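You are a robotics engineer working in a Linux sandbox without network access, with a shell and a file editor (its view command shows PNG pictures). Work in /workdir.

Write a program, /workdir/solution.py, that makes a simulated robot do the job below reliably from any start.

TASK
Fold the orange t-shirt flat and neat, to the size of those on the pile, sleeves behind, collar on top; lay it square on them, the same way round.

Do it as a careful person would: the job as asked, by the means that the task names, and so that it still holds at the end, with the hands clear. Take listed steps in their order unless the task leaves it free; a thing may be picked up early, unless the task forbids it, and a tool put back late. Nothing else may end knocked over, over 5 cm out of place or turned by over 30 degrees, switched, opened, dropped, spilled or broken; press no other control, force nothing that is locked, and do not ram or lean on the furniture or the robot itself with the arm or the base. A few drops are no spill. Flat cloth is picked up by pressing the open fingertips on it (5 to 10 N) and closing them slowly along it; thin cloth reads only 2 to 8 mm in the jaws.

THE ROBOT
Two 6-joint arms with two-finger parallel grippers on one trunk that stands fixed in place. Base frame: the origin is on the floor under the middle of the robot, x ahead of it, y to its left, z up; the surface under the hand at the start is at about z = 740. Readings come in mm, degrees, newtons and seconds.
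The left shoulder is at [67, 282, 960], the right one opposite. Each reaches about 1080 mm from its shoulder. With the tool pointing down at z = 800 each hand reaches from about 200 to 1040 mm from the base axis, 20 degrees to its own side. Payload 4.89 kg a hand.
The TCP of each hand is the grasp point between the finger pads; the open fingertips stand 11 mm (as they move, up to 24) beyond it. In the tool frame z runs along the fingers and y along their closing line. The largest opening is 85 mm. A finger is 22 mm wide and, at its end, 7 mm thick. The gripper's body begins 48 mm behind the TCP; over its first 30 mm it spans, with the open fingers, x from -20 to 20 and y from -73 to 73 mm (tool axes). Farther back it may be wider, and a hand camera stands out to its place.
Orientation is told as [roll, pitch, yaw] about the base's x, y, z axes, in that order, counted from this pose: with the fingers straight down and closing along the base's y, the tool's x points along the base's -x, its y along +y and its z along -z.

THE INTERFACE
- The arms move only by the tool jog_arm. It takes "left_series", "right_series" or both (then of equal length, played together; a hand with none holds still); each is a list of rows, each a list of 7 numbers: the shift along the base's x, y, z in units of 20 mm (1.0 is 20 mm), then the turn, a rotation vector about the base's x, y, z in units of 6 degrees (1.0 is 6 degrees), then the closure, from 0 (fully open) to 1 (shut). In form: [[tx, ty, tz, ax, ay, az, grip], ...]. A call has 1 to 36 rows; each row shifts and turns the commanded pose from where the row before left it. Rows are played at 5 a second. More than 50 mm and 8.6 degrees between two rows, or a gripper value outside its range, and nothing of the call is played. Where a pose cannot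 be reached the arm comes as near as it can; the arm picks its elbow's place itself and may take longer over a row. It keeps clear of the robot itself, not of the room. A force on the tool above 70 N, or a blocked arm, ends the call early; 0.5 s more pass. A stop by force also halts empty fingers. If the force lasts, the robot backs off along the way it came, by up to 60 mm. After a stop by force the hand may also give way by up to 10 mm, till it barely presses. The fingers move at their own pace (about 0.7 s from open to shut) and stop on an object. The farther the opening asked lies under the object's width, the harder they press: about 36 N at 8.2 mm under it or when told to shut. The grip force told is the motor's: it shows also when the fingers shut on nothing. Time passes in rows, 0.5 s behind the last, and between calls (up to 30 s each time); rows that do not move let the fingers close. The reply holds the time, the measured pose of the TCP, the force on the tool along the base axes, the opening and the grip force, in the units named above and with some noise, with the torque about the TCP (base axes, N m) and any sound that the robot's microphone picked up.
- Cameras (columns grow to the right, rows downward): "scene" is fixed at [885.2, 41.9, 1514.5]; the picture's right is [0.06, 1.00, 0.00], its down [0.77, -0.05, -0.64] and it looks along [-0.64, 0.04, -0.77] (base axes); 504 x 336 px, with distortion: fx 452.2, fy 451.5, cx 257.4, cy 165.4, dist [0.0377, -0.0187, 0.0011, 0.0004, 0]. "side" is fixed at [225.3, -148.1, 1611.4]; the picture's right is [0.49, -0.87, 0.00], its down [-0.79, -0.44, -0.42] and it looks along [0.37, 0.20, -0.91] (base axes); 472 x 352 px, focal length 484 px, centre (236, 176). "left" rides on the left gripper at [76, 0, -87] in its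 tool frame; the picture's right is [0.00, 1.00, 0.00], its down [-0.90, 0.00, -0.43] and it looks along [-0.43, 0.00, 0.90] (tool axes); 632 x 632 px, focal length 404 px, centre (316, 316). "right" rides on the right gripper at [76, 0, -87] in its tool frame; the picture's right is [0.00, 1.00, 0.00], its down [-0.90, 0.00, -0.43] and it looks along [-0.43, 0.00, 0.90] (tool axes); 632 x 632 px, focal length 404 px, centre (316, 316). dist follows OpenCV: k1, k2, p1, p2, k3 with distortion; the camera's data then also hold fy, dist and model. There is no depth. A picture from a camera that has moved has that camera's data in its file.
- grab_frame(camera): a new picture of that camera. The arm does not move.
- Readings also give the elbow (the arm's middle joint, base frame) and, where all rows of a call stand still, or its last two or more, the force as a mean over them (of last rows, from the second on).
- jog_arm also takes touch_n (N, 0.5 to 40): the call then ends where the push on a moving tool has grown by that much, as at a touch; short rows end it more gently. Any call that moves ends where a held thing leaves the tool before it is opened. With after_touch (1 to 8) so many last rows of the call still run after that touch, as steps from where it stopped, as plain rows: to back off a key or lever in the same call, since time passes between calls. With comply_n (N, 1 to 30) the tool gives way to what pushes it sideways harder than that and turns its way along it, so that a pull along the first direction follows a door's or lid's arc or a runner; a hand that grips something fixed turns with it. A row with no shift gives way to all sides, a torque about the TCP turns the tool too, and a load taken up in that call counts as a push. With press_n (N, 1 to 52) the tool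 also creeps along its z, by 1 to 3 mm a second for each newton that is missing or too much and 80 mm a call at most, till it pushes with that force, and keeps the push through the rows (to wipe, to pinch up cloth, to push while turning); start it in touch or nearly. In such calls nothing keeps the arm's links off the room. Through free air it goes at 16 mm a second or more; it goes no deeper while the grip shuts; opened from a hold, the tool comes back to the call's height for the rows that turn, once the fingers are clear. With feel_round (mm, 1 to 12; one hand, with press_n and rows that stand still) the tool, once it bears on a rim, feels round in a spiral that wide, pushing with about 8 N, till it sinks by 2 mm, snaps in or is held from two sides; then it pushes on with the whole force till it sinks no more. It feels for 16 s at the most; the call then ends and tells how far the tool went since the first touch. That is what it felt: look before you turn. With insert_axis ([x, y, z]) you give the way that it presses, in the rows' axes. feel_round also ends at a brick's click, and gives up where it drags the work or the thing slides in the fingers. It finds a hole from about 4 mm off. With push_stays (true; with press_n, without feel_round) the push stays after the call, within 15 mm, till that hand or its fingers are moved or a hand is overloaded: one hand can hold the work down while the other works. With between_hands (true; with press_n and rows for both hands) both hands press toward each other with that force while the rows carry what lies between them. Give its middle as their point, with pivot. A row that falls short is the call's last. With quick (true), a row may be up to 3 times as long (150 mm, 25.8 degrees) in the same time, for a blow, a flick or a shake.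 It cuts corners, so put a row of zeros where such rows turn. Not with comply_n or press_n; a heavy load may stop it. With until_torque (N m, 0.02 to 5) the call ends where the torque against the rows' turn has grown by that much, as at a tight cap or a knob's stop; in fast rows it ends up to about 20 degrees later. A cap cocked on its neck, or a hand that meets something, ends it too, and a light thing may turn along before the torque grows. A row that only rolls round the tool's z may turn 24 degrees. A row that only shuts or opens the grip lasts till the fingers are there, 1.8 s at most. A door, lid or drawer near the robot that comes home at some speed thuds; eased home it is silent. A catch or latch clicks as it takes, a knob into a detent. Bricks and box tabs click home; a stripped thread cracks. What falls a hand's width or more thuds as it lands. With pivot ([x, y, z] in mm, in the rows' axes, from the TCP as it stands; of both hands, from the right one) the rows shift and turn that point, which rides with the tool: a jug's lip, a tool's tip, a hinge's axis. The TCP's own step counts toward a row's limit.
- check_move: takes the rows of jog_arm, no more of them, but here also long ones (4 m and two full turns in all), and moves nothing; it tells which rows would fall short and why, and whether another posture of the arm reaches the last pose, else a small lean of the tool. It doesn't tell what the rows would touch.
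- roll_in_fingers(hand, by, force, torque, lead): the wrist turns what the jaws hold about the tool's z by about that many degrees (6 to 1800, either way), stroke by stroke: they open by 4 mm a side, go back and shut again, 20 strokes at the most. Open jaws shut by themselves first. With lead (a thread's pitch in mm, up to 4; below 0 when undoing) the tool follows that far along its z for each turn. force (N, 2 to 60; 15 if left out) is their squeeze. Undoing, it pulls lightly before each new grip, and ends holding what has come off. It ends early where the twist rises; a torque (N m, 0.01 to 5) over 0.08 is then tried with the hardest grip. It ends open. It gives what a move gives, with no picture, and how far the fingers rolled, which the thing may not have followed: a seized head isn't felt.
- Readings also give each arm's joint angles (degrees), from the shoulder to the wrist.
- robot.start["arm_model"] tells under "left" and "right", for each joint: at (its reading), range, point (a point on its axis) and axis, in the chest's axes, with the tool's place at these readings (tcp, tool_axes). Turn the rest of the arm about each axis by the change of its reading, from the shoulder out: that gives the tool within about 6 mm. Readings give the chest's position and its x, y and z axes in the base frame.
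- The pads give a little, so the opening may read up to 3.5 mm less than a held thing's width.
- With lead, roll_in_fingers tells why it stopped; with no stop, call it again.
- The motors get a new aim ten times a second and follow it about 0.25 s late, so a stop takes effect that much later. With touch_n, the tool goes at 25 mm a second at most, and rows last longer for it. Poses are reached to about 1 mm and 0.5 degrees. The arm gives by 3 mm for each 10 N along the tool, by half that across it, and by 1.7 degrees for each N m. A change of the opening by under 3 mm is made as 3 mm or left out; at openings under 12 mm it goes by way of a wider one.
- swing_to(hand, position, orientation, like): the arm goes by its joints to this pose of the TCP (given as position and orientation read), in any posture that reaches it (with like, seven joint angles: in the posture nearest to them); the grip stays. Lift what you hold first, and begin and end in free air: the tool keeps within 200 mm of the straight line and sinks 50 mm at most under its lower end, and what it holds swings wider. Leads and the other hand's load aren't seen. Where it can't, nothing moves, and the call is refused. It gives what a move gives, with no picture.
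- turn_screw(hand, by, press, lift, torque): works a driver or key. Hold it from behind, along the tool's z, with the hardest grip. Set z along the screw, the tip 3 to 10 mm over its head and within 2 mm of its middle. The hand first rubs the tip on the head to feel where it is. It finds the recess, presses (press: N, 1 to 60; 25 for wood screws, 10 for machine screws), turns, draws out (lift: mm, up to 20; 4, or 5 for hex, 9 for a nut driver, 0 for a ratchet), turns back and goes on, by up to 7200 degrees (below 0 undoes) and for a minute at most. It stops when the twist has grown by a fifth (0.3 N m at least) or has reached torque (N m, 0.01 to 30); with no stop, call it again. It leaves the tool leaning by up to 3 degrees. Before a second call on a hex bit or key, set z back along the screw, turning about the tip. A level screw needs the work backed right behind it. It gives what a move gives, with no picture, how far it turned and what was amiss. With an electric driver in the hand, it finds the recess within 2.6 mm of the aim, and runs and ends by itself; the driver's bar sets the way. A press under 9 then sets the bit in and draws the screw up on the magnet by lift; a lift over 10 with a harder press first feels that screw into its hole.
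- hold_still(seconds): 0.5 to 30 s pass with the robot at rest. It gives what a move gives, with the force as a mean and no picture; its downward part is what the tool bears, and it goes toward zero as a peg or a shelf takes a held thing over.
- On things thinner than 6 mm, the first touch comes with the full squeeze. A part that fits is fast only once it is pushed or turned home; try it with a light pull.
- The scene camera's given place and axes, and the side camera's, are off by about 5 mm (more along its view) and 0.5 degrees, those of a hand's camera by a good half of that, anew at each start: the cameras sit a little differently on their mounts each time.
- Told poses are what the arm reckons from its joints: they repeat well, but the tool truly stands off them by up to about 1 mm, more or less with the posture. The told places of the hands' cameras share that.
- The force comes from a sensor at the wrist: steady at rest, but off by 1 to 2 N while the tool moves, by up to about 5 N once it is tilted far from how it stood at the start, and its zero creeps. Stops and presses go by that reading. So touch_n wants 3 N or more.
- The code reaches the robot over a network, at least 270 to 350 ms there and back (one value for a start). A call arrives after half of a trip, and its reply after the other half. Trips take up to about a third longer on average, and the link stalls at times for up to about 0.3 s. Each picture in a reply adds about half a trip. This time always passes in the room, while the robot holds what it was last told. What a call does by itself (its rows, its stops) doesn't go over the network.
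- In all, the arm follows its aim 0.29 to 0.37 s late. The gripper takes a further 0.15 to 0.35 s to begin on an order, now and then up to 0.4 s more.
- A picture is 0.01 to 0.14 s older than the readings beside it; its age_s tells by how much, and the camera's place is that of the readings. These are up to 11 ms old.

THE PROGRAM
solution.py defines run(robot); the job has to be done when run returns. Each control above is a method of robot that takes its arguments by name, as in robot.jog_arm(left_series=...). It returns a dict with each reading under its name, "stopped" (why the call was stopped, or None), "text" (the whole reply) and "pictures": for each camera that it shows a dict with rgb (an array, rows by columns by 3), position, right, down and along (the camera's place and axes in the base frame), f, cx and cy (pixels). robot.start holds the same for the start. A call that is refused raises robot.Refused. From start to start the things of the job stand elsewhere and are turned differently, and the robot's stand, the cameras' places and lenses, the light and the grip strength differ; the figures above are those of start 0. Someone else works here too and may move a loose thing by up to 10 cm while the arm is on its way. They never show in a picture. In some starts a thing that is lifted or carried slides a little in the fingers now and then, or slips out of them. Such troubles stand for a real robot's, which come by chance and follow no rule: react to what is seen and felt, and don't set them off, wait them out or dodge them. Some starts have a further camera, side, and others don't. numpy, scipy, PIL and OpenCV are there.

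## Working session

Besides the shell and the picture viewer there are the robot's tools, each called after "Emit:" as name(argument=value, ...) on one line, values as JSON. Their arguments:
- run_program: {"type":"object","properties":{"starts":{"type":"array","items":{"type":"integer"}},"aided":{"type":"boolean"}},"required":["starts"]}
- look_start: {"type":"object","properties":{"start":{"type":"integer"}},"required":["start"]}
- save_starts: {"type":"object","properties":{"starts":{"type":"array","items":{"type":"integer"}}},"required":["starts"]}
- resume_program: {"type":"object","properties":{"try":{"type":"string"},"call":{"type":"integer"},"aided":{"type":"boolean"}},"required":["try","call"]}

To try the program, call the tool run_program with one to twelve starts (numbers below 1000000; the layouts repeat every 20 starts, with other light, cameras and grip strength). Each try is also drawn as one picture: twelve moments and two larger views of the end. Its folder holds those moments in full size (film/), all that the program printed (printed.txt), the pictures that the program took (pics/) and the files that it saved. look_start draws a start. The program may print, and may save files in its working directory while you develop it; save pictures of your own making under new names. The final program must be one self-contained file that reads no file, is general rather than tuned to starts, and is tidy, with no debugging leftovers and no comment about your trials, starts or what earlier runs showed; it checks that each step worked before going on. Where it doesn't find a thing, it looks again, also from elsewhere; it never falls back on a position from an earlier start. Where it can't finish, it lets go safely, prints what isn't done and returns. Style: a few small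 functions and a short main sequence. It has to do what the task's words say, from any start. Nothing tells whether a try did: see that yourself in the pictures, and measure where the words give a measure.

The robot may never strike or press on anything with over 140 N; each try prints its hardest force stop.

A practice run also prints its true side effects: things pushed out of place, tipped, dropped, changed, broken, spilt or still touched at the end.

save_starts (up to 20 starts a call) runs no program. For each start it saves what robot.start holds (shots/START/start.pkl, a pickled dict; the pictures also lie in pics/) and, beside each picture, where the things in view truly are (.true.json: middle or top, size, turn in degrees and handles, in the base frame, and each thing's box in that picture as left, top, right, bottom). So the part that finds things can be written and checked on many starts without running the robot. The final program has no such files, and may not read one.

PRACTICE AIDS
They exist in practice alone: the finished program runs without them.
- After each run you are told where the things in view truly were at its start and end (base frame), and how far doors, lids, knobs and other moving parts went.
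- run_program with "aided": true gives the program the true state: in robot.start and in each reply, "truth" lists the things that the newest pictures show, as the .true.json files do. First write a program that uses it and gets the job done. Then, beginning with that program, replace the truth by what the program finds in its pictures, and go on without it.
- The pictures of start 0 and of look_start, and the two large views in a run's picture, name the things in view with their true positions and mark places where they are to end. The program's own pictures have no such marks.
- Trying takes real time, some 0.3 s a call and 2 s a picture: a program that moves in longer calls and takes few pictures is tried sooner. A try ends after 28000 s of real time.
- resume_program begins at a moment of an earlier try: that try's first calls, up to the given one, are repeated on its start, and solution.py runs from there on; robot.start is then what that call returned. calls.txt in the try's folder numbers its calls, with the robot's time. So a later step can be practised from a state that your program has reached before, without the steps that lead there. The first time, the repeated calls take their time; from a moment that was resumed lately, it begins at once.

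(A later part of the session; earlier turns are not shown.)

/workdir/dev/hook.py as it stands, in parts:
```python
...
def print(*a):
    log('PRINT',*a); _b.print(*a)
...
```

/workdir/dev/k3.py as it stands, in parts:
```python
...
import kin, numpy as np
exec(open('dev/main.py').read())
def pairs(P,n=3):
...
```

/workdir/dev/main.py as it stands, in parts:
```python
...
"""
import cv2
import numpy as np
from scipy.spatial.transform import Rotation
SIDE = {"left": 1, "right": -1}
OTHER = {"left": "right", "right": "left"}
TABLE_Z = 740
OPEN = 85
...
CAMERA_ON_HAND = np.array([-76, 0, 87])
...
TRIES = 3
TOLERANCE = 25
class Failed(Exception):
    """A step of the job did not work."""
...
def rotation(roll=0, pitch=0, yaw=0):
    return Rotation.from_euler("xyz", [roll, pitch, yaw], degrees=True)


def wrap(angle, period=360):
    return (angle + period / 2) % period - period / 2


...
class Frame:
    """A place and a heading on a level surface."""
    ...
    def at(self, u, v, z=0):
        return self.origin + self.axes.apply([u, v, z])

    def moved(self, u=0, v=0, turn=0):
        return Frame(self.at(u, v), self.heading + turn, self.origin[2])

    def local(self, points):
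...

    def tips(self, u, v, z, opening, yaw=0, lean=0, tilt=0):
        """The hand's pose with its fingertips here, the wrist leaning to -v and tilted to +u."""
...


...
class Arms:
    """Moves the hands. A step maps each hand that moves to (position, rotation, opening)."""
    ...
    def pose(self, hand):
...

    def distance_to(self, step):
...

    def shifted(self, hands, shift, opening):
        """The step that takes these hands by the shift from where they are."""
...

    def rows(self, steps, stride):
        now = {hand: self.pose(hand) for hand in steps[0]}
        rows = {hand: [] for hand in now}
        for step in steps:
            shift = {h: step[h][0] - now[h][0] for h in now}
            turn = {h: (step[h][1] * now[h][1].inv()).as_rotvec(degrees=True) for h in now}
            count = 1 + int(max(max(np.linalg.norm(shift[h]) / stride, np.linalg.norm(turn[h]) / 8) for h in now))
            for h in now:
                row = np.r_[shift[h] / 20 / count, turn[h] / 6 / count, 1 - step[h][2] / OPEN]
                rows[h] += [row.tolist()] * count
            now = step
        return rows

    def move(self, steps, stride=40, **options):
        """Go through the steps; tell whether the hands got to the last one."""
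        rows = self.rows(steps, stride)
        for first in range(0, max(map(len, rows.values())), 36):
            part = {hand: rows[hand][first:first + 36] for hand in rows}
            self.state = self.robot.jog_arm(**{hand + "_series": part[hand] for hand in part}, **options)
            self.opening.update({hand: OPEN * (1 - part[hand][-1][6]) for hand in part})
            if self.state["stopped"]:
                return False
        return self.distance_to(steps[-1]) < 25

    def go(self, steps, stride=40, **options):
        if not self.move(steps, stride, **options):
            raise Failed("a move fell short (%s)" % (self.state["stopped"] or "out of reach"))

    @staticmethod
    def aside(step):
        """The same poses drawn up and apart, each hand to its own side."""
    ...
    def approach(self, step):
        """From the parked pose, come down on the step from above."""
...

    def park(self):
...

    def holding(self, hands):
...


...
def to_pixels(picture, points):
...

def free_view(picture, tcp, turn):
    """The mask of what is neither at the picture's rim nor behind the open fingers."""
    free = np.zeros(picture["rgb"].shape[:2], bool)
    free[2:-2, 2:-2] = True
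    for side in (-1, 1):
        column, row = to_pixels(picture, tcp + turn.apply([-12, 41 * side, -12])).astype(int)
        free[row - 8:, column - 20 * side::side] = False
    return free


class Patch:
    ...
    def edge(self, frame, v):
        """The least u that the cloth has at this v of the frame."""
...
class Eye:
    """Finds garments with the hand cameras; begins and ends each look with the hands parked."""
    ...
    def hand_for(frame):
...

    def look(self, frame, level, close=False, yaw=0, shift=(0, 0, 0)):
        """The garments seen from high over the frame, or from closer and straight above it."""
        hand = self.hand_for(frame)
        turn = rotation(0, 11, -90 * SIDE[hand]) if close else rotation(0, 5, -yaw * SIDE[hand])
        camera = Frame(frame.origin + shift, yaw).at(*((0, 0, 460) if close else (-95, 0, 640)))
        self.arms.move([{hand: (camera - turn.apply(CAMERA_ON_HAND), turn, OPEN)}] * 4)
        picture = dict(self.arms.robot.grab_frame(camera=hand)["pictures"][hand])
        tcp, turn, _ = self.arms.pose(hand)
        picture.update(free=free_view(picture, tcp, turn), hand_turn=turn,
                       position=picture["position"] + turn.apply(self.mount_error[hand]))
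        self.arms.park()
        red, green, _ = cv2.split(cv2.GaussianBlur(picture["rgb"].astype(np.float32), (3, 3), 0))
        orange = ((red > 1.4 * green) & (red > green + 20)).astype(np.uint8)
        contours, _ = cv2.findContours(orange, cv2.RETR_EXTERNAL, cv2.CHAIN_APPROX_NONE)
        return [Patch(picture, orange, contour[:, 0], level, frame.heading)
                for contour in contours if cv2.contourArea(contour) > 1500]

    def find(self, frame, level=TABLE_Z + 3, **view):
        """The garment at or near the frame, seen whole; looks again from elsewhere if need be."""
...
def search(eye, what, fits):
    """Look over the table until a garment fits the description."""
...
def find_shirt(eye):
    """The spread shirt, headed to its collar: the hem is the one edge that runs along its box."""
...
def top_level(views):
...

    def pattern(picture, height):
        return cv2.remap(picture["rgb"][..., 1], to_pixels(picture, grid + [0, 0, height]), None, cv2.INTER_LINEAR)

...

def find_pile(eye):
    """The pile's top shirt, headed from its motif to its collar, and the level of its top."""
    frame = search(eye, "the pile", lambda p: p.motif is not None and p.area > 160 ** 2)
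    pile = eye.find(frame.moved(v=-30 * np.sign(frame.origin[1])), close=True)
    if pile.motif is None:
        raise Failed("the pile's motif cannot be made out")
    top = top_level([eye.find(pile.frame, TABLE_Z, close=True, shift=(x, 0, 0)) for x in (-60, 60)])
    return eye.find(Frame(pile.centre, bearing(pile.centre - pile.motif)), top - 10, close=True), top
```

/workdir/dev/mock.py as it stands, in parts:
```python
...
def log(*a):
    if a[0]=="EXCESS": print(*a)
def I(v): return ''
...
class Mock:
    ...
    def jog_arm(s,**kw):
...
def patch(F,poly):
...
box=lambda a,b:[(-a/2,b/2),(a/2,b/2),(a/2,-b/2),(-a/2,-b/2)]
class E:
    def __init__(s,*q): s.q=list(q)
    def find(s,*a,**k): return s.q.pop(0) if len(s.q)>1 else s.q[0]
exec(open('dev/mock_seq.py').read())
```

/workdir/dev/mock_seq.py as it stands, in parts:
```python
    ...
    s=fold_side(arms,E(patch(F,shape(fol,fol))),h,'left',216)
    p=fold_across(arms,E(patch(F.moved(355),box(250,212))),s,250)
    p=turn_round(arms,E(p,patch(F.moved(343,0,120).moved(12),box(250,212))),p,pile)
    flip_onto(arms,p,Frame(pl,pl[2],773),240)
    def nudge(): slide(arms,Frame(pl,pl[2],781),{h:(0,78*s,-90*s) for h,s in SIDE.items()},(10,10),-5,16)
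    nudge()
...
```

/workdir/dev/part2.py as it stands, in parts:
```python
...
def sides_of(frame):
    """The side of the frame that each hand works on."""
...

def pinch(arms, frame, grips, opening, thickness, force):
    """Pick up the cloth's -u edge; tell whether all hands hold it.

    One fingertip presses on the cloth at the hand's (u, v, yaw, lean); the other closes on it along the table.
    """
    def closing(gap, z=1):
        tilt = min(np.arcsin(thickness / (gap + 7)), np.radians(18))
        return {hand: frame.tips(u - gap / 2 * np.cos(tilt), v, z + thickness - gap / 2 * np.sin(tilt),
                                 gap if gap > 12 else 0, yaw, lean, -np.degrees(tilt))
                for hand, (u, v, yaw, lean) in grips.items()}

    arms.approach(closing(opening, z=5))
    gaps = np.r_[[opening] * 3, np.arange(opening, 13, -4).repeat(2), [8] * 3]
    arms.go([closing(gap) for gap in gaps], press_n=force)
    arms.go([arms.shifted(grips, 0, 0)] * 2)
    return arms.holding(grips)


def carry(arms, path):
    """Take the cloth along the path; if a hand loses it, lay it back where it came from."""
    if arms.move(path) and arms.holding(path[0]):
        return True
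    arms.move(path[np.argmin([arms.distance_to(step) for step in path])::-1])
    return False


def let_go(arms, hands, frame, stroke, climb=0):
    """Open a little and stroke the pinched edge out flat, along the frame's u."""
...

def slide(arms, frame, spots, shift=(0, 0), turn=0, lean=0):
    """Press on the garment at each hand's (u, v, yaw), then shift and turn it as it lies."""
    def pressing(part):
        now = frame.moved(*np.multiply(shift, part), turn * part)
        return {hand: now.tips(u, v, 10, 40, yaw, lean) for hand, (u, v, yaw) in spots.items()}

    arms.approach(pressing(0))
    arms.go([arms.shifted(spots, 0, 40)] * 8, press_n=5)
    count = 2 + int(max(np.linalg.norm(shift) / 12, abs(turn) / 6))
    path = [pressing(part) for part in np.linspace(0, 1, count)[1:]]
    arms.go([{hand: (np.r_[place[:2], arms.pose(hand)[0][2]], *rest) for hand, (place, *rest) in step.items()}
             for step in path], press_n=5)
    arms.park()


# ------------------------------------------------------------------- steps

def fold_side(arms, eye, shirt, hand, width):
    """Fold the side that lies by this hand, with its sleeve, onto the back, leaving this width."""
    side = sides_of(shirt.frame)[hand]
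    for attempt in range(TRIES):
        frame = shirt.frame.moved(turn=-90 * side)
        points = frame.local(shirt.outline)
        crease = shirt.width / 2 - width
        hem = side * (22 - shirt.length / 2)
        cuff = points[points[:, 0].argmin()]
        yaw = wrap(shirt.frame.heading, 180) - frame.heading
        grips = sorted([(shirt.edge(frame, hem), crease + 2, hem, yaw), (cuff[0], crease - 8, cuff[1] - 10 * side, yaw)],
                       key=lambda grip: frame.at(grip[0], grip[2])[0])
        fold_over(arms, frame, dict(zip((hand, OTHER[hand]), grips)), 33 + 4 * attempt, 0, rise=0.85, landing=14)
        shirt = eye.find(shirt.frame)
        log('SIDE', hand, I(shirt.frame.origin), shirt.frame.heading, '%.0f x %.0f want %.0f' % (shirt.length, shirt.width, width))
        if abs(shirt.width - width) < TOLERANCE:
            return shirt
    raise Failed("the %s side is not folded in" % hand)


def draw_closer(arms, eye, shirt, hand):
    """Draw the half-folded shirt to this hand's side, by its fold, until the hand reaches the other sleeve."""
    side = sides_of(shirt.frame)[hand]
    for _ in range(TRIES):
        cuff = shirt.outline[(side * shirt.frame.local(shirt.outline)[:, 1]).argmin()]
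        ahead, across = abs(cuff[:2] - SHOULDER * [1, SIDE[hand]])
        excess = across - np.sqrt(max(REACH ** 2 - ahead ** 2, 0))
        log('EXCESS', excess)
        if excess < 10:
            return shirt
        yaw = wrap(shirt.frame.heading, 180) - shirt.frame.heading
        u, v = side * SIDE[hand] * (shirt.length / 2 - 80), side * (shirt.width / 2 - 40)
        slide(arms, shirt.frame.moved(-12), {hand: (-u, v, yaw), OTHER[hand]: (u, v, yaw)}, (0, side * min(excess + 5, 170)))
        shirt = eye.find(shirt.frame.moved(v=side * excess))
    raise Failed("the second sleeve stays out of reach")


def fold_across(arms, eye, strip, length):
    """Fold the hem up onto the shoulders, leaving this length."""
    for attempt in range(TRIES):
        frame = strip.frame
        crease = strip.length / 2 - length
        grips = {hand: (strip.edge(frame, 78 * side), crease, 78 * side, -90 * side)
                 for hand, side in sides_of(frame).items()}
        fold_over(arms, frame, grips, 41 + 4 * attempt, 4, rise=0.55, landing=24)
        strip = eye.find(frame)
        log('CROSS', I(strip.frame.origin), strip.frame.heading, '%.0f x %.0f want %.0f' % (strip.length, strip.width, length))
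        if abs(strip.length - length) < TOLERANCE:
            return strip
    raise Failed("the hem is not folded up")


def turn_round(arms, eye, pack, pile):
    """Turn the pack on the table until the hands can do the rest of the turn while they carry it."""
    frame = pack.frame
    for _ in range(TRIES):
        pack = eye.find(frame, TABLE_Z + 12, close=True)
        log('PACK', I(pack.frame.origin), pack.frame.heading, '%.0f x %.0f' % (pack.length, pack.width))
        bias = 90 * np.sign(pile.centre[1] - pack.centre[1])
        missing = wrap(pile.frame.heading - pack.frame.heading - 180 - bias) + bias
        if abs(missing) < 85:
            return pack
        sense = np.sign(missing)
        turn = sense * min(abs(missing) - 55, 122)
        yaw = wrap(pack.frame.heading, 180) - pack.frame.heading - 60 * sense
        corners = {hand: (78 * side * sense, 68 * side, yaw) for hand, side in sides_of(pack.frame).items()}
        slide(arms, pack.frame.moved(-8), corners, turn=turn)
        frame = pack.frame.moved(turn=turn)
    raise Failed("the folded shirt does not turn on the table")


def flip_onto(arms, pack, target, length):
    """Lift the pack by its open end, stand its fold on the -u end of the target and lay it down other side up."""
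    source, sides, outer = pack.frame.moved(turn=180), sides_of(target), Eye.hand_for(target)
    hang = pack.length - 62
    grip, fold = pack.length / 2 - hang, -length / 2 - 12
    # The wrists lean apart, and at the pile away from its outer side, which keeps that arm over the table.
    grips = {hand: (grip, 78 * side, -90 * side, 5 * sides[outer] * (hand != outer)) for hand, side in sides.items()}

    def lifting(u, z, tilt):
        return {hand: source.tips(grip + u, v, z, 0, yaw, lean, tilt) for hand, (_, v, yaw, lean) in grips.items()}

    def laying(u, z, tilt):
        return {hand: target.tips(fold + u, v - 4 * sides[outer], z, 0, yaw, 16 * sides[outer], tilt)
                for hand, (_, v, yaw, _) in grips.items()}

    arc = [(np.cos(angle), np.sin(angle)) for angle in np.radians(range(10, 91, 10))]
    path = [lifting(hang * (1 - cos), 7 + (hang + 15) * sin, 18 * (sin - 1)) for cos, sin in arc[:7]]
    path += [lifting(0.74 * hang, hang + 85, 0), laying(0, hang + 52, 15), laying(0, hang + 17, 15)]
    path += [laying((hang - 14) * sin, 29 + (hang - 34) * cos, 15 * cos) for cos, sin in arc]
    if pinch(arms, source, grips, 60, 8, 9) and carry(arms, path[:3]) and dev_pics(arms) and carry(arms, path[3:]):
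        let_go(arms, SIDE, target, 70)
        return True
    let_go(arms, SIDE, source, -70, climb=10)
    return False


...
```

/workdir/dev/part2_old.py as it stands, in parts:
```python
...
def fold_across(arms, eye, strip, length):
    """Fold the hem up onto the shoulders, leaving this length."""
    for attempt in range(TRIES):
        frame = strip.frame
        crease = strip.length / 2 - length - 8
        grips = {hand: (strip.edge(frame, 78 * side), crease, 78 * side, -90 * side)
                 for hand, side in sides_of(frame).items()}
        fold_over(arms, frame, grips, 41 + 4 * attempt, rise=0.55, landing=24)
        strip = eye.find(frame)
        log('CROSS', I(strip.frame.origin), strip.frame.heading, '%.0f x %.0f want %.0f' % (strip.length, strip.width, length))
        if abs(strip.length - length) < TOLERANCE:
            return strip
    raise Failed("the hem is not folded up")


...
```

View /workdir/pics/m.png

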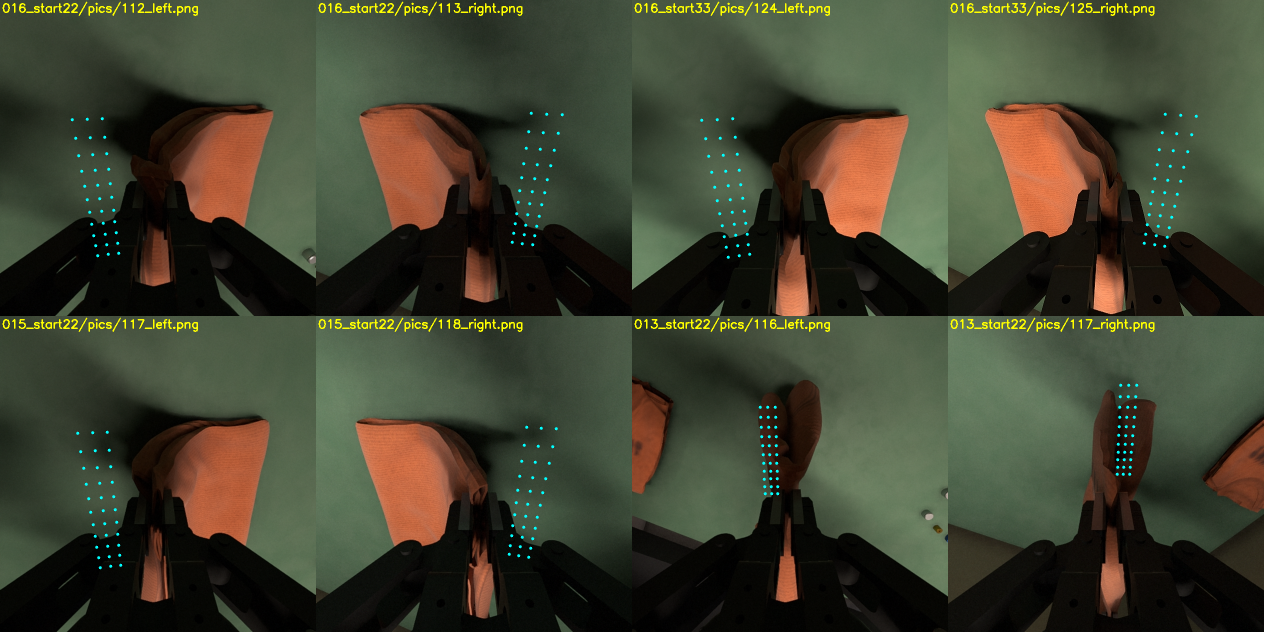

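```bash
cd /workdir && python3 - <<'E'
s=open('dev/main.py').read()
s=s.replace('import cv2\n','import re\nfrom contextlib import suppress\n\nimport cv2\n')
i=s.index('    def rows(self'); j=s.index('    def go(self')
s=s[:i]+'''    def rows(self, steps, stride):
        """Each hand's rows for the steps, and for each row the number of its step."""
        now = {hand: self.pose(hand) for hand in steps[0]}
        rows, numbers = {hand: [] for hand in now}, []
        for number, step in enumerate(steps):
            shift = {h: step[h][0] - now[h][0] for h in now}
            turn = {h: (step[h][1] * now[h][1].inv()).as_rotvec(degrees=True) for h in now}
            count = 1 + int(max(max(np.linalg.norm(shift[h]) / stride, np.linalg.norm(turn[h]) / 8) for h in now))
            for h in now:
                row = np.r_[shift[h] / 20 / count, turn[h] / 6 / count, 1 - step[h][2] / OPEN]
                rows[h] += [row.tolist()] * count
            numbers += [number] * count
            now = step
        return rows, numbers

    def move(self, steps, stride=40, **options):
        """Go through the steps, also where cloth only shifts in the fingers; tell whether the hands got there."""
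        rows, numbers = self.rows(steps, stride)
        for first in range(0, len(numbers), 36):
            part = {hand: rows[hand][first:first + 36] for hand in rows}
            self.state = self.robot.jog_arm(**{hand + "_series": part[hand] for hand in part}, **options)
            self.opening.update({hand: OPEN * (1 - part[hand][-1][6]) for hand in part})
            if self.state["stopped"]:
                slip = re.search(r"row (\\d+).*left the tool", self.state["stopped"])
                if not (slip and self.holding(part)):
                    return False
                return self.move(steps[numbers[first + int(slip[1]) - 1]:], stride, **options)
        return self.distance_to(steps[-1]) < 25

'''+s[j:]
s=s.replace('''def free_view(picture''','''def orange_in(picture):
    red, green, _ = cv2.split(cv2.GaussianBlur(picture["rgb"].astype(np.float32), (3, 3), 0))
    return ((red > 1.4 * green) & (red > green + 20)).astype(np.uint8)


def sample(image, picture, points):
    """What an image made from the picture shows at a grid of points."""
    return cv2.remap(image, to_pixels(picture, points), None, cv2.INTER_LINEAR).ravel()


def free_view(picture''')
s=s.replace('''        red, green, _ = cv2.split(cv2.GaussianBlur(picture["rgb"].astype(np.float32), (3, 3), 0))
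        orange = ((red > 1.4 * green) & (red > green + 20)).astype(np.uint8)
        contours''','''        orange = orange_in(picture)
        contours''')
s=s.replace('''    def look(self, frame, level''','''    def picture(self, hand):
        picture = self.arms.robot.grab_frame(camera=hand)["pictures"][hand]
        tcp, turn, _ = self.arms.pose(hand)
        return dict(picture, free=free_view(picture, tcp, turn), hand_turn=turn,
                    position=picture["position"] + turn.apply(self.mount_error[hand]))

    def sees_cloth(self, points):
        """Whether either hand, from where it is, sees cloth at several of these points."""
        return any(sample(orange_in(p), p, np.array([points])).mean() > 0.15 for p in map(self.picture, SIDE))

    def look(self, frame, level''')
s=s.replace('''        picture = dict(self.arms.robot.grab_frame(camera=hand)["pictures"][hand])
        tcp, turn, _ = self.arms.pose(hand)
        picture.update(free=free_view(picture, tcp, turn), hand_turn=turn,
                       position=picture["position"] + turn.apply(self.mount_error[hand]))
        self.arms.park()''','''        picture = self.picture(hand)
        self.arms.park()''')
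i=s.index('    def pattern(picture'); j=s.index('def find_pile')
s=s[:i]+'''    def likeness(height):
        return np.corrcoef([sample(v.picture["rgb"][..., 1], v.picture, grid + [0, 0, height]) for v in views])[0, 1]

    return TABLE_Z + max(range(150), key=likeness)


'''+s[j:]
open('dev/main.py','w').write(s)

s=open('dev/part2.py').read()
s=s.replace('''    arms.move(path[np.argmin([arms.distance_to(step) for step in path])::-1])''','''    arms.move(path[np.argmin([arms.distance_to(step) for step in path[1:]])::-1])''')
i=s.index('def slide('); j=s.index('# ------------------------------------------------------------------- steps')
s=s[:i]+'''def slide(arms, frame, spots, way, lean=0):
    """Press on the garment at each hand's (u, v, yaw) and take it, as it lies, by way of each (u, v, turn)."""
    def pressing(now):
        return {hand: now.tips(u, v, 10, 40, yaw, lean) for hand, (u, v, yaw) in spots.items()}

    arms.approach(pressing(frame))
    arms.go([arms.shifted(spots, 0, 40)] * 8, press_n=5)
    path = [pressing(frame.moved(*point)) for start, end in zip([(0, 0, 0)] + way, np.array(way))
            for point in np.linspace(start, end, 2 + int(max(abs(end - start) / [12, 12, 6])))[1:]]
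    arms.go([{hand: (np.r_[place[:2], arms.pose(hand)[0][2]], *rest) for hand, (place, *rest) in step.items()}
             for step in path], press_n=5)
    arms.park()


'''+s[j:]
s=s.replace('''        slide(arms, shirt.frame.moved(-12), {hand: (-u, v, yaw), OTHER[hand]: (u, v, yaw)}, (0, side * min(excess + 5, 170)))''','''        spots = {hand: (-u, v, yaw), OTHER[hand]: (u, v, yaw)}
        slide(arms, shirt.frame.moved(-12), spots, [(0, side * min(excess + 10, 170), 0)])''')
s=s.replace('''        slide(arms, pack.frame.moved(-8), corners, turn=turn)
        frame = pack.frame.moved(turn=turn)''','''        u, v = np.clip(pack.frame.local(clear), [0, -50], [0, 50])
        slide(arms, pack.frame.moved(-8), corners, [(u, v, 0), (u, v, turn)])
        frame = pack.frame.moved(u, v, turn)''')
s=s.replace('''def turn_round(arms, eye, pack, pile):
    """Turn the pack on the table until the hands can do the rest of the turn while they carry it."""''','''def turn_round(arms, eye, pack, pile, clear):
    """Turn the pack on the table, nearer to a clear place, until the hands can do the rest while they carry it."""''')
i=s.index('def flip_onto(')
s=s[:i]+'''def flip_onto(arms, eye, pack, target):
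    """Lift the pack by its open end, stand its fold on the target and lay it down along u, other side up."""
    source, sides, outer = pack.frame.moved(turn=180), sides_of(target), eye.hand_for(target)
    hang = pack.length - 62
    grip = pack.length / 2 - hang
    grips = {hand: (grip, 78 * side, -90 * side, 5 * sides[outer] * (hand != outer)) for hand, side in sides.items()}

    def lifting(u, z, tilt):
        return {hand: source.tips(grip + u, v, z, 0, yaw, lean, tilt) for hand, (_, v, yaw, lean) in grips.items()}

    def laying(u, z, tilt):
        # The lean keeps the outer arm over the table; the tilt keeps the inner hand off that arm's shoulder.
        return {hand: target.tips(u, v - 3 * sides[outer], z, 0, yaw, lean + 16 * sides[outer], tilt)
                for hand, (_, v, yaw, lean) in grips.items()}

    arc = [(np.cos(angle), np.sin(angle)) for angle in np.radians(range(10, 91, 10))]
    path = [lifting(hang * (1 - cos), 7 + (hang + 15) * sin, 18 * (sin - 1)) for cos, sin in arc[:7]]
    path += [lifting(0.74 * hang, hang + 85, 0), laying(0, hang + 52, 30), laying(0, hang + 17, 30)]
    path += [laying((hang - 14) * sin, 29 + (hang - 34) * cos, 30 * cos) for cos, sin in arc]
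    shoulders = [source.at(grip - 12, v) for v in range(-100, 101, 10)]
    if pinch(arms, source, grips, 60, 8, 9) and carry(arms, path, lambda: not eye.sees_cloth(shoulders)):
        let_go(arms, SIDE, target, 70)
        return True
    let_go(arms, SIDE, source, -70, climb=10)
    return False


def lay_on_pile(arms, eye, pack, pile, top):
    """Lay the pack face up on the pile; return the pile as it lay just before."""
    for _ in range(TRIES):
        pile = eye.find(pile.frame, top - 10, close=True)
        if flip_onto(arms, eye, pack, Frame(pile.frame.at(-pile.length / 2 - 12, 0), pile.frame.heading, top)):
            return pile
        pack = eye.find(pack.frame, TABLE_Z + 12, close=True)
        if size_gap(pack, pile) > 2 * TOLERANCE:
            raise Failed("the shirt came unfolded on its way to the pile")
    raise Failed("the folded shirt cannot be lifted")


def square_up(arms, eye, pile, top):
    """Check the shirt on the pile, and slide it into line where it is off."""
    for attempt in range(TRIES + 1):
        laid = eye.find(pile.frame, top + 20, close=True)
        log('LAID', pile.frame.local(laid.frame.origin).round(1), laid.frame.heading - pile.frame.heading, '%.0f x %.0f' % (laid.length, laid.width), laid.motif is not None)
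        if laid.motif is None or laid.frame.local(laid.motif)[0] > 0:
            raise Failed("the shirt does not lie face up and the same way round as the pile")
        overhang = (abs(pile.frame.local(laid.outline)) - [pile.length / 2, pile.width / 2]).max()
        log('OVER', overhang)
        if overhang < 0.7 * TOLERANCE or attempt == TRIES:
            break
        frame = Frame(laid.frame.origin, laid.frame.heading, top + 10)
        sides = sides_of(frame)
        slide(arms, frame, {hand: (0, 78 * side, -90 * side) for hand, side in sides.items()},
              [(*frame.local(pile.frame.origin), pile.frame.heading - frame.heading)], 16 * sides[eye.hand_for(frame)])
    if max(overhang, size_gap(laid, pile)) > TOLERANCE:
        raise Failed("the shirt does not match the pile's size and edges")


def size_gap(one, other):
    return max(abs(one.length - other.length), abs(one.width - other.width))


def run(robot):
    arms = Arms(robot)
    eye = Eye(arms)
    try:
        arms.park()
        shirt = find_shirt(eye)
        pile, top = find_pile(eye)
        log('PILE', pile.frame.origin.round(1), '%.1f' % pile.frame.heading, '%.0f x %.0f top %.1f' % (pile.length, pile.width, top), 'mount', eye.mount_error['left'].round(1))
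        shirt = eye.find(shirt.frame)
        first = "right" if shirt.centre[1] > 0 else "left"
        half = fold_side(arms, eye, shirt, first, (shirt.width + pile.width) / 2)
        half = draw_closer(arms, eye, half, first)
        strip = fold_side(arms, eye, half, OTHER[first], pile.width)
        pack = fold_across(arms, eye, strip, max(pile.length, strip.length / 2))
        pack = turn_round(arms, eye, pack, pile, clear=shirt.centre)
        pile = lay_on_pile(arms, eye, pack, pile, top)
        square_up(arms, eye, pile, top)
        views(arms, eye, pile, top)
    except (Failed, robot.Refused) as failure:
        print("Not done:", failure)
        with suppress(Failed, robot.Refused):
            let_go(arms, SIDE, Frame((0, 0)), 0)
'''
s=s.replace('''def carry(arms, path):
    """Take the cloth along the path; if a hand loses it, lay it back where it came from."""
    if arms.move(path) and arms.holding(path[0]):
        return True''','''def carry(arms, path, all_lifted=lambda: True):
    """Take the cloth along the path; if some of it stays behind or a hand loses it, lay it back."""
    def taken(part):
        return arms.move(part) and arms.holding(path[0])

    if taken(path[:3]) and all_lifted() and taken(path[3:]):
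        return True''')
s=s.replace("crease = strip.length / 2 - length\n","crease = strip.length / 2 - length - 8\n")
s=s.replace("crease + 2, hem, yaw), (cuff[0], crease - 8,","crease, hem, yaw), (cuff[0], crease - 11,")
open('dev/part2.py','w').write(s)
E
cat > dev/extra.py <<'E'


def views(arms,eye,pile,top):
    R=rotation(0,-36,90); cam=pile.frame.at(0,-400,180)
    arms.move([{'right':(np.array([450,-100,980]),rotation(0,0,90),85)},{'right':(cam-R.apply(CAMERA_ON_HAND),R,85)}]); arms.robot.grab_frame(camera='right'); arms.park()
E
cat > dev/p1.py <<'E'
def run(robot):
    arms=Arms(robot); arms.park()
    def poses(T,u,z,tilt,V=78,ll=16,lr=21):
        return {h:T.tips(u,V*s-3,z,0,-90*s,ll if h=='left' else lr,tilt) for h,s in SIDE.items()}
    for (x,y,hd) in ((360,411,-5),(362,366,-3),(365,470,-3),(365,440,10)):
        T=Frame((x,y),hd,773)
        arms.go([poses(T,60,280,15)]*2)
        for z in (240,200,180):
            arms.go([poses(T,-60,z,30)])
            ok=arms.move([poses(T,-190,z,30)],stride=6)
            log('REAL',x,y,z,ok, [I(T.local(arms.pose(h)[0])-[12,0]) for h in SIDE])
            ok=arms.move([poses(T,-60,z,30)]); log('BACK',ok)
E
python3 - <<'E'
s=open('/workdir/dev/mock_seq.py').read()
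s=s.replace("p=turn_round(arms,E(p,patch(F.moved(343,0,120).moved(12),box(250,212))),p,pile)","p=turn_round(arms,E(p,patch(F.moved(367,min(d,50),120).moved(8),box(250,212))),p,pile,F.at(260,d))").replace("F.moved(355)","F.moved(375)").replace("flip_onto(arms,p,Frame(pl,pl[2],773),240)","flip_onto(arms,E(),p,Frame(pl,pl[2],773).moved(-132))").replace("(10,10),-5,16","[(10,10,-5)],16")
open('/workdir/dev/mock_seq.py','w').write(s)
s=open('/workdir/dev/mock.py').read()
s=s.replace("class E:\n","class E:\n    hand_for=staticmethod(Eye.hand_for)\n    def sees_cloth(s,p): return False\n").replace('''if a[0]=="EXCESS": print(*a)''','pass')
open('/workdir/dev/mock.py','w').write(s)
E
cat dev/main.py dev/part2.py dev/extra.py dev/p1.py dev/hook.py > solution.py; python3 dev/mock.py solution.py
```

```text
park                                       gap [406 406 350 406 406 403 396] ymax [537 568 504 529 493 521 535] short [0 0 0 0 0 0 0]
approach/pinch/fold_over                   gap [72 72 72 72 72 72 72] ymax [541 541 541 541 516 414 490] short [0 0 0 0 0 0 0]
slide/turn_round                           gap [51 52 51 51 57 48 56] ymax [482 482 482 482 482 382 432] short [0 0 0 0 0 0 0]
park/slide/turn_round                      gap [51 52 51 51 57 48 56] ymax [482 482 482 482 482 382 432] short [0 0 0 0 0 0 0]
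approach/pinch/flip_onto                   gap [36 36 36 36 35 35 28] ymax [482 482 482 482 482 382 432] short [0 0 0 0 0 0 0]
pinch/flip_onto                            gap [34 34 34 34 33 33 26] ymax [482 482 482 482 482 382 432] short [0 0 0 0 0 0 0]
taken/carry/flip_onto                      gap [37 37 37 37 36 36 29] ymax [580 560 571 538 565 522 558] short [0 0 0 0 0 0 0]
let_go/flip_onto                           gap [77 71 77 77 70 61 64] ymax [583 563 579 542 565 523 562] short [0 0 0 0 0 0 0]
park/let_go/flip_onto                      gap [77 76 77 77 74 68 71] ymax [583 563 579 542 565 523 562] short [0 0 0 0 0 0 0]
approach/slide/nudge                       gap [57 49 64 63 49 39 41] ymax [567 549 549 525 561 526 559] short [0 0 0 0 0 0 0]
slide/nudge                                gap [51 41 60 58 41 30 32] ymax [575 558 557 532 569 535 569] short [0 0 0 0 0 0 0]
park/slide/nudge                           gap [51 41 60 58 41 30 32] ymax [575 558 557 532 569 535 569] short [0 0 0 0 0 0 0]
```

Emit:
run_program(starts=[21], aided=true)

```text
start 21: the program ran to its end; ended at 116 s after 41 calls; force stops 0; side effects: none; picture: runs/018_start21/film.png
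truly, at the start (base frame, mm): orange t-shirt middle [564.0, 141.0, 742.0], its own corners (two of the hem, then the upper outer ends) [[314.0, -55.0, 742.0], [295.0, 309.0, 743.0], [676.0, 422.0, 743.0], [705.0, -127.0, 743.0]], the middle of its top edge [788.0, 153.0, 742.0], 100% lying open; player knob middle [640.0, -205.0, 748.0], turned -90.0 degrees; player knob middle [710.0, -200.0, 748.0], turned -90.0 degrees; motor pulley middle [620.0, -265.0, 748.0], turned -90.0 degrees; idler wheel middle [615.0, -327.0, 746.0], turned -90.0 degrees; small platter middle [755.0, -335.0, 746.0], turned -80.0 degrees; folded orange t-shirt middle [408.0, 487.0, 771.0], turned -90.0 degrees; single adapter middle [610.0, -400.0, 746.0], turned -90.0 degrees; folded orange t-shirt middle [417.0, 490.0, 750.0], turned -93.0 degrees
truly, at the end (base frame, mm): orange t-shirt middle [564.0, 141.0, 742.0], its own corners (two of the hem, then the upper outer ends) [[314.0, -55.0, 742.0], [295.0, 309.0, 743.0], [676.0, 422.0, 743.0], [705.0, -127.0, 743.0]], the middle of its top edge [788.0, 153.0, 742.0], 100% lying open; folded orange t-shirt middle [408.0, 487.0, 771.0], turned -90.0 degrees; folded orange t-shirt middle [417.0, 490.0, 750.0], turned -93.0 degrees
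```

```bash
cd /workdir && grep -E '^(REAL|BACK False|PRINT)' runs/018*/log.txt | cut -c1-200
```

```text
REAL 360 411 240 False ['(-167 68)', '(-162 -89)']
REAL 360 411 200 False ['(-148 68)', '(-144 -90)']
REAL 360 411 180 False ['(-138 68)', '(-139 -90)']
REAL 362 366 240 False ['(-177 69)', '(-177 -90)']
REAL 362 366 200 False ['(-166 68)', '(-161 -90)']
REAL 362 366 180 False ['(-156 69)', '(-161 -90)']
REAL 365 470 240 True ['(-190 69)', '(-190 -90)']
REAL 365 470 200 False ['(-156 68)', '(-158 -90)']
REAL 365 470 180 False ['(-155 68)', '(-155 -90)']
REAL 365 440 240 False ['(-174 68)', '(-174 -90)']
REAL 365 440 200 False ['(-156 69)', '(-156 -89)']
REAL 365 440 180 False ['(-161 69)', '(-156 -89)']
```

```bash
cd /workdir && python3 - <<'E'
import sys; sys.path.insert(0,'dev')
from k3 import *
for P in ((622,97,125),(622,97,118),(620,45,121),(671,20,121)):
    S=Frame(P,P[2]+180)
    for ll,lr in ((0,5),(-3,3),(-4,4),(0,8),(3,8),(-5,5)):
        print(P,ll,lr,pairs({h:S.tips(-66,78*s,5,0,-90*s,ll if s>0 else lr,-18) for h,s in SIDE.items()}))
E
```

```text
(622, 97, 125) 0 5 30:w2/tool 30:w2/w2 35:w1/tool y482
(622, 97, 125) -3 3 31:w2/tool 31:w2/w2 37:w1/tool y482
(622, 97, 125) -4 4 37:w2/tool 37:w2/w2 44:w1/tool y482
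(622, 97, 125) 0 8 40:w2/tool 41:w2/w2 47:w1/tool y482
(622, 97, 125) 3 8 32:w2/tool 33:w2/w2 37:w1/tool y482
(622, 97, 125) -5 5 44:w2/tool 44:w2/w2 52:w1/tool y482
(622, 97, 118) 0 5 15:w2/tool 15:w2/w2 23:w1/tool y482
(622, 97, 118) -3 3 16:w2/tool 16:w2/w2 26:w1/tool y482
(622, 97, 118) -4 4 23:w2/tool 23:w2/w2 33:w1/w2 y482
(622, 97, 118) 0 8 26:w2/tool 26:w2/w2 35:w1/tool y482
(622, 97, 118) 3 8 17:w2/tool 18:w2/w2 25:w1/tool y482
(622, 97, 118) -5 5 30:w2/tool 30:w2/w2 41:w1/w2 y482
(620, 45, 121) 0 5 32:w2/tool 32:w2/w2 37:w1/tool y482
(620, 45, 121) -3 3 33:w2/tool 33:w2/w2 39:w1/tool y482
(620, 45, 121) -4 4 40:w2/tool 40:w2/w2 46:w1/tool y482
(620, 45, 121) 0 8 43:w2/tool 43:w2/w2 48:w1/tool y482
(620, 45, 121) 3 8 35:w2/tool 35:w2/w2 39:w1/tool y482
(620, 45, 121) -5 5 46:w2/tool 46:w2/w2 54:w1/tool y482
(671, 20, 121) 0 5 36:w2/tool 36:w2/w2 40:w1/tool y482
(671, 20, 121) -3 3 37:w2/tool 37:w2/w2 42:w1/tool y482
(671, 20, 121) -4 4 43:w2/tool 43:w2/w2 49:w1/tool y482
(671, 20, 121) 0 8 46:w2/tool 47:w2/w2 51:w1/tool y482
(671, 20, 121) 3 8 38:w2/tool 39:w2/w2 41:w1/tool y482
(671, 20, 121) -5 5 50:w2/tool 50:w2/w2 57:w1/tool y482
```

```bash
cd /workdir && python3 - <<'E'
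s=open('dev/part2.py').read()
def rep(a,b):
    global s
    assert a in s,a
    s=s.replace(a,b)
rep('''def pinch(''','''def abreast(frame, u, lean=0):
    """Each hand's (u, v, yaw, lean) side by side on a folded shirt, the wrists a little apart."""
    return {hand: (u, 78 * side, -90 * side, lean - 4 * side) for hand, side in sides_of(frame).items()}


def inward_lean(frame):
    """The lean that keeps the outer arm over the table when both hands work here."""
    return 20 * sides_of(frame)[Eye.hand_for(frame)]


def pinch(''')
rep('''def slide(arms, frame, spots, way, lean=0):
    """Press on the garment at each hand's (u, v, yaw) and take it, as it lies, by way of each (u, v, turn)."""''','''def slide(arms, frame, spots, way):
    """Press on the garment at each hand's (u, v, yaw, lean) and take it, as it lies, by way of each (u, v, turn)."""''')
rep("for hand, (u, v, yaw) in spots.items()}","for hand, (u, v, yaw, lean) in spots.items()}")
rep("spots = {hand: (-u, v, yaw), OTHER[hand]: (u, v, yaw)}","spots = {hand: (-u, v, yaw, 0), OTHER[hand]: (u, v, yaw, 0)}")
rep('''        grips = {hand: (strip.edge(frame, 78 * side), crease, 78 * side, -90 * side)
                 for hand, side in sides_of(frame).items()}''','''        grips = {hand: (strip.edge(frame, v), crease, v, yaw) for hand, (_, v, yaw, _) in abreast(frame, 0).items()}''')
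i=s.index("        bias = 90 *"); j=s.index('    raise Failed("the folded shirt does not turn')
s=s[:i]+'''        missing = wrap(goal - pack.frame.heading - bias) + bias
        if abs(missing) < 62:
            return pack
        turn = np.sign(missing) * min(abs(missing) - 48, 130)
        halfway = pack.frame.moved(turn=turn / 2)
        u, v = max([(u, v) for u in (-78, 78) for v in (-68, 68)], key=lambda corner: halfway.at(*corner)[1])
        corners = {hand: (u * side, v * side, -halfway.heading, 0) for hand, side in SIDE.items()}
        aside = 0.3 * pack.frame.local(clear)[1]
        slide(arms, pack.frame.moved(-10), corners, [(0, aside, 0), (0, aside, turn)])
        frame = pack.frame.moved(0, aside, turn)
'''+s[j:]
rep('''    frame = pack.frame
    for _ in range(TRIES):
        pack = eye.find(frame, TABLE_Z + 12''','''    frame = pack.frame
    goal = 180 * round(pile.frame.heading / 180 + 1)
    bias = 90 * np.sign(pile.centre[1] - pack.centre[1])
    for _ in range(TRIES):
        pack = eye.find(frame, TABLE_Z + 12''')
rep('''    source, sides, outer = pack.frame.moved(turn=180), sides_of(target), eye.hand_for(target)
''','''    source = pack.frame.moved(turn=180)
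''')
i=s.index("    grips = {hand: (grip, 78"); j=s.index("    arc = [(np.cos")
s=s[:i]+'''    grips, leaning = abreast(source, grip), abreast(target, 0, inward_lean(target))

    def lifting(u, z, tilt):
        return {hand: source.tips(grip + u, v, z, 0, yaw, lean, tilt) for hand, (_, v, yaw, lean) in grips.items()}

    def laying(u, z, tilt):  # the tilt keeps the inner hand off the other arm's shoulder
        return {hand: target.tips(u, v, z, 0, yaw, lean, tilt) for hand, (_, v, yaw, lean) in leaning.items()}

'''+s[j:]
rep("Frame(pile.frame.at(-pile.length / 2 - 12, 0), pile.frame.heading, top)","Frame(pile.frame.at(-pile.length / 2 - 12, -0.15 * inward_lean(pile.frame)), pile.frame.heading, top)")
rep('''        sides = sides_of(frame)
        slide(arms, frame, {hand: (0, 78 * side, -90 * side) for hand, side in sides.items()},
              [(*frame.local(pile.frame.origin), pile.frame.heading - frame.heading)], 16 * sides[eye.hand_for(frame)])''','''        slide(arms, frame, abreast(frame, 0, inward_lean(frame)),
              [(*frame.local(pile.frame.origin), pile.frame.heading - frame.heading)])''')
open('dev/part2.py','w').write(s)
s=open('dev/mock_seq.py').read()
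rep("F.moved(367,min(d,50),120)","F.moved(367,.3*d,125)")
rep("{h:(0,78*s,-90*s) for h,s in SIDE.items()},[(10,10,-5)],16","abreast(Frame(pl,pl[2]),0,20),[(10,10,-5)]")
rep("    flip_onto(","    def second(): turn_round(arms,E(patch(F.moved(367,.3*d,95),box(250,212)),p),p,pile,F.at(260,d))\n    second()\n    flip_onto(")
open('dev/mock_seq.py','w').write(s)
E
cat dev/main.py dev/part2.py dev/extra.py dev/hook.py > solution.py; python3 dev/mock.py solution.py
```

```text
park                                       gap [406 406 350 406 406 403 396] ymax [537 568 504 529 493 521 535] short [0 0 0 0 0 0 0]
approach/pinch/fold_over                   gap [72 72 72 72 72 72 72] ymax [541 541 541 541 516 414 490] short [0 0 0 0 0 0 0]
slide/turn_round                           gap [39 39 39 39 32 35 40] ymax [482 482 482 482 482 382 432] short [0 0 0 0 0 0 0]
park/slide/turn_round                      gap [39 39 39 39 32 35 40] ymax [482 482 482 482 482 382 432] short [0 0 0 0 0 0 0]
approach/pinch/flip_onto                   gap [55 55 55 55 60 54 53] ymax [482 482 482 482 482 382 432] short [0 0 0 0 0 0 0]
pinch/flip_onto                            gap [53 53 53 53 59 53 51] ymax [482 482 482 482 482 382 432] short [0 0 0 0 0 0 0]
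taken/carry/flip_onto                      gap [56 56 56 56 61 55 54] ymax [582 562 573 540 568 525 561] short [0 0 0 0 0 0 0]
let_go/flip_onto                           gap [83 81 83 83 79 70 73] ymax [586 565 581 544 568 525 565] short [0 0 0 0 0 0 0]
park/let_go/flip_onto                      gap [83 83 83 83 83 78 80] ymax [586 565 581 544 568 525 565] short [0 0 0 0 0 0 0]
approach/slide/nudge                       gap [83 76 83 83 75 64 65] ymax [567 549 549 525 561 526 559] short [0 0 0 0 0 0 0]
slide/nudge                                gap [77 66 83 83 66 53 55] ymax [575 558 557 532 569 535 569] short [0 0 0 0 0 0 0]
park/slide/nudge                           gap [77 66 83 83 66 53 55] ymax [575 558 557 532 569 535 569] short [0 0 0 0 0 0 0]
```

```bash
cd /workdir && sed -i 's/min(abs(missing) - 48, 130)/min(abs(missing) - 48, 127)/' dev/part2.py && cat dev/main.py dev/part2.py dev/extra.py dev/hook.py > solution.py; cat > dev/rep.sh <<'E'
for d in runs/$1*; do echo "== $d"; grep -E '^[A-Z]' $d/log.txt | grep -v '^PRINT' | sed -E 's/([0-9]\.[0-9])[0-9]+/\1/g; s/ 740//; s/ mount.*//; s/ want / w/; s/ x /x/' | tr '\n' ';'; echo; grep -E '^PRINT|STOP' $d/log.txt | cut -c1-250; grep -E '^[0-9]+ (pinch|taken)' $d/log.txt | grep -oE ' (pinch|taken)|w[0-9.]+' | tr '\n' ' ' | sed -E 's/ pinch w[0-9.]+ w[0-9.]+  pinch/|/g; s/ taken w[0-9.]+ w[0-9.]+  taken/>/g; s/w//g'; echo; grep truth $d/log.txt | tail -1 | sed 's/.*truth//'; done
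E
```

```text
(no output)
```

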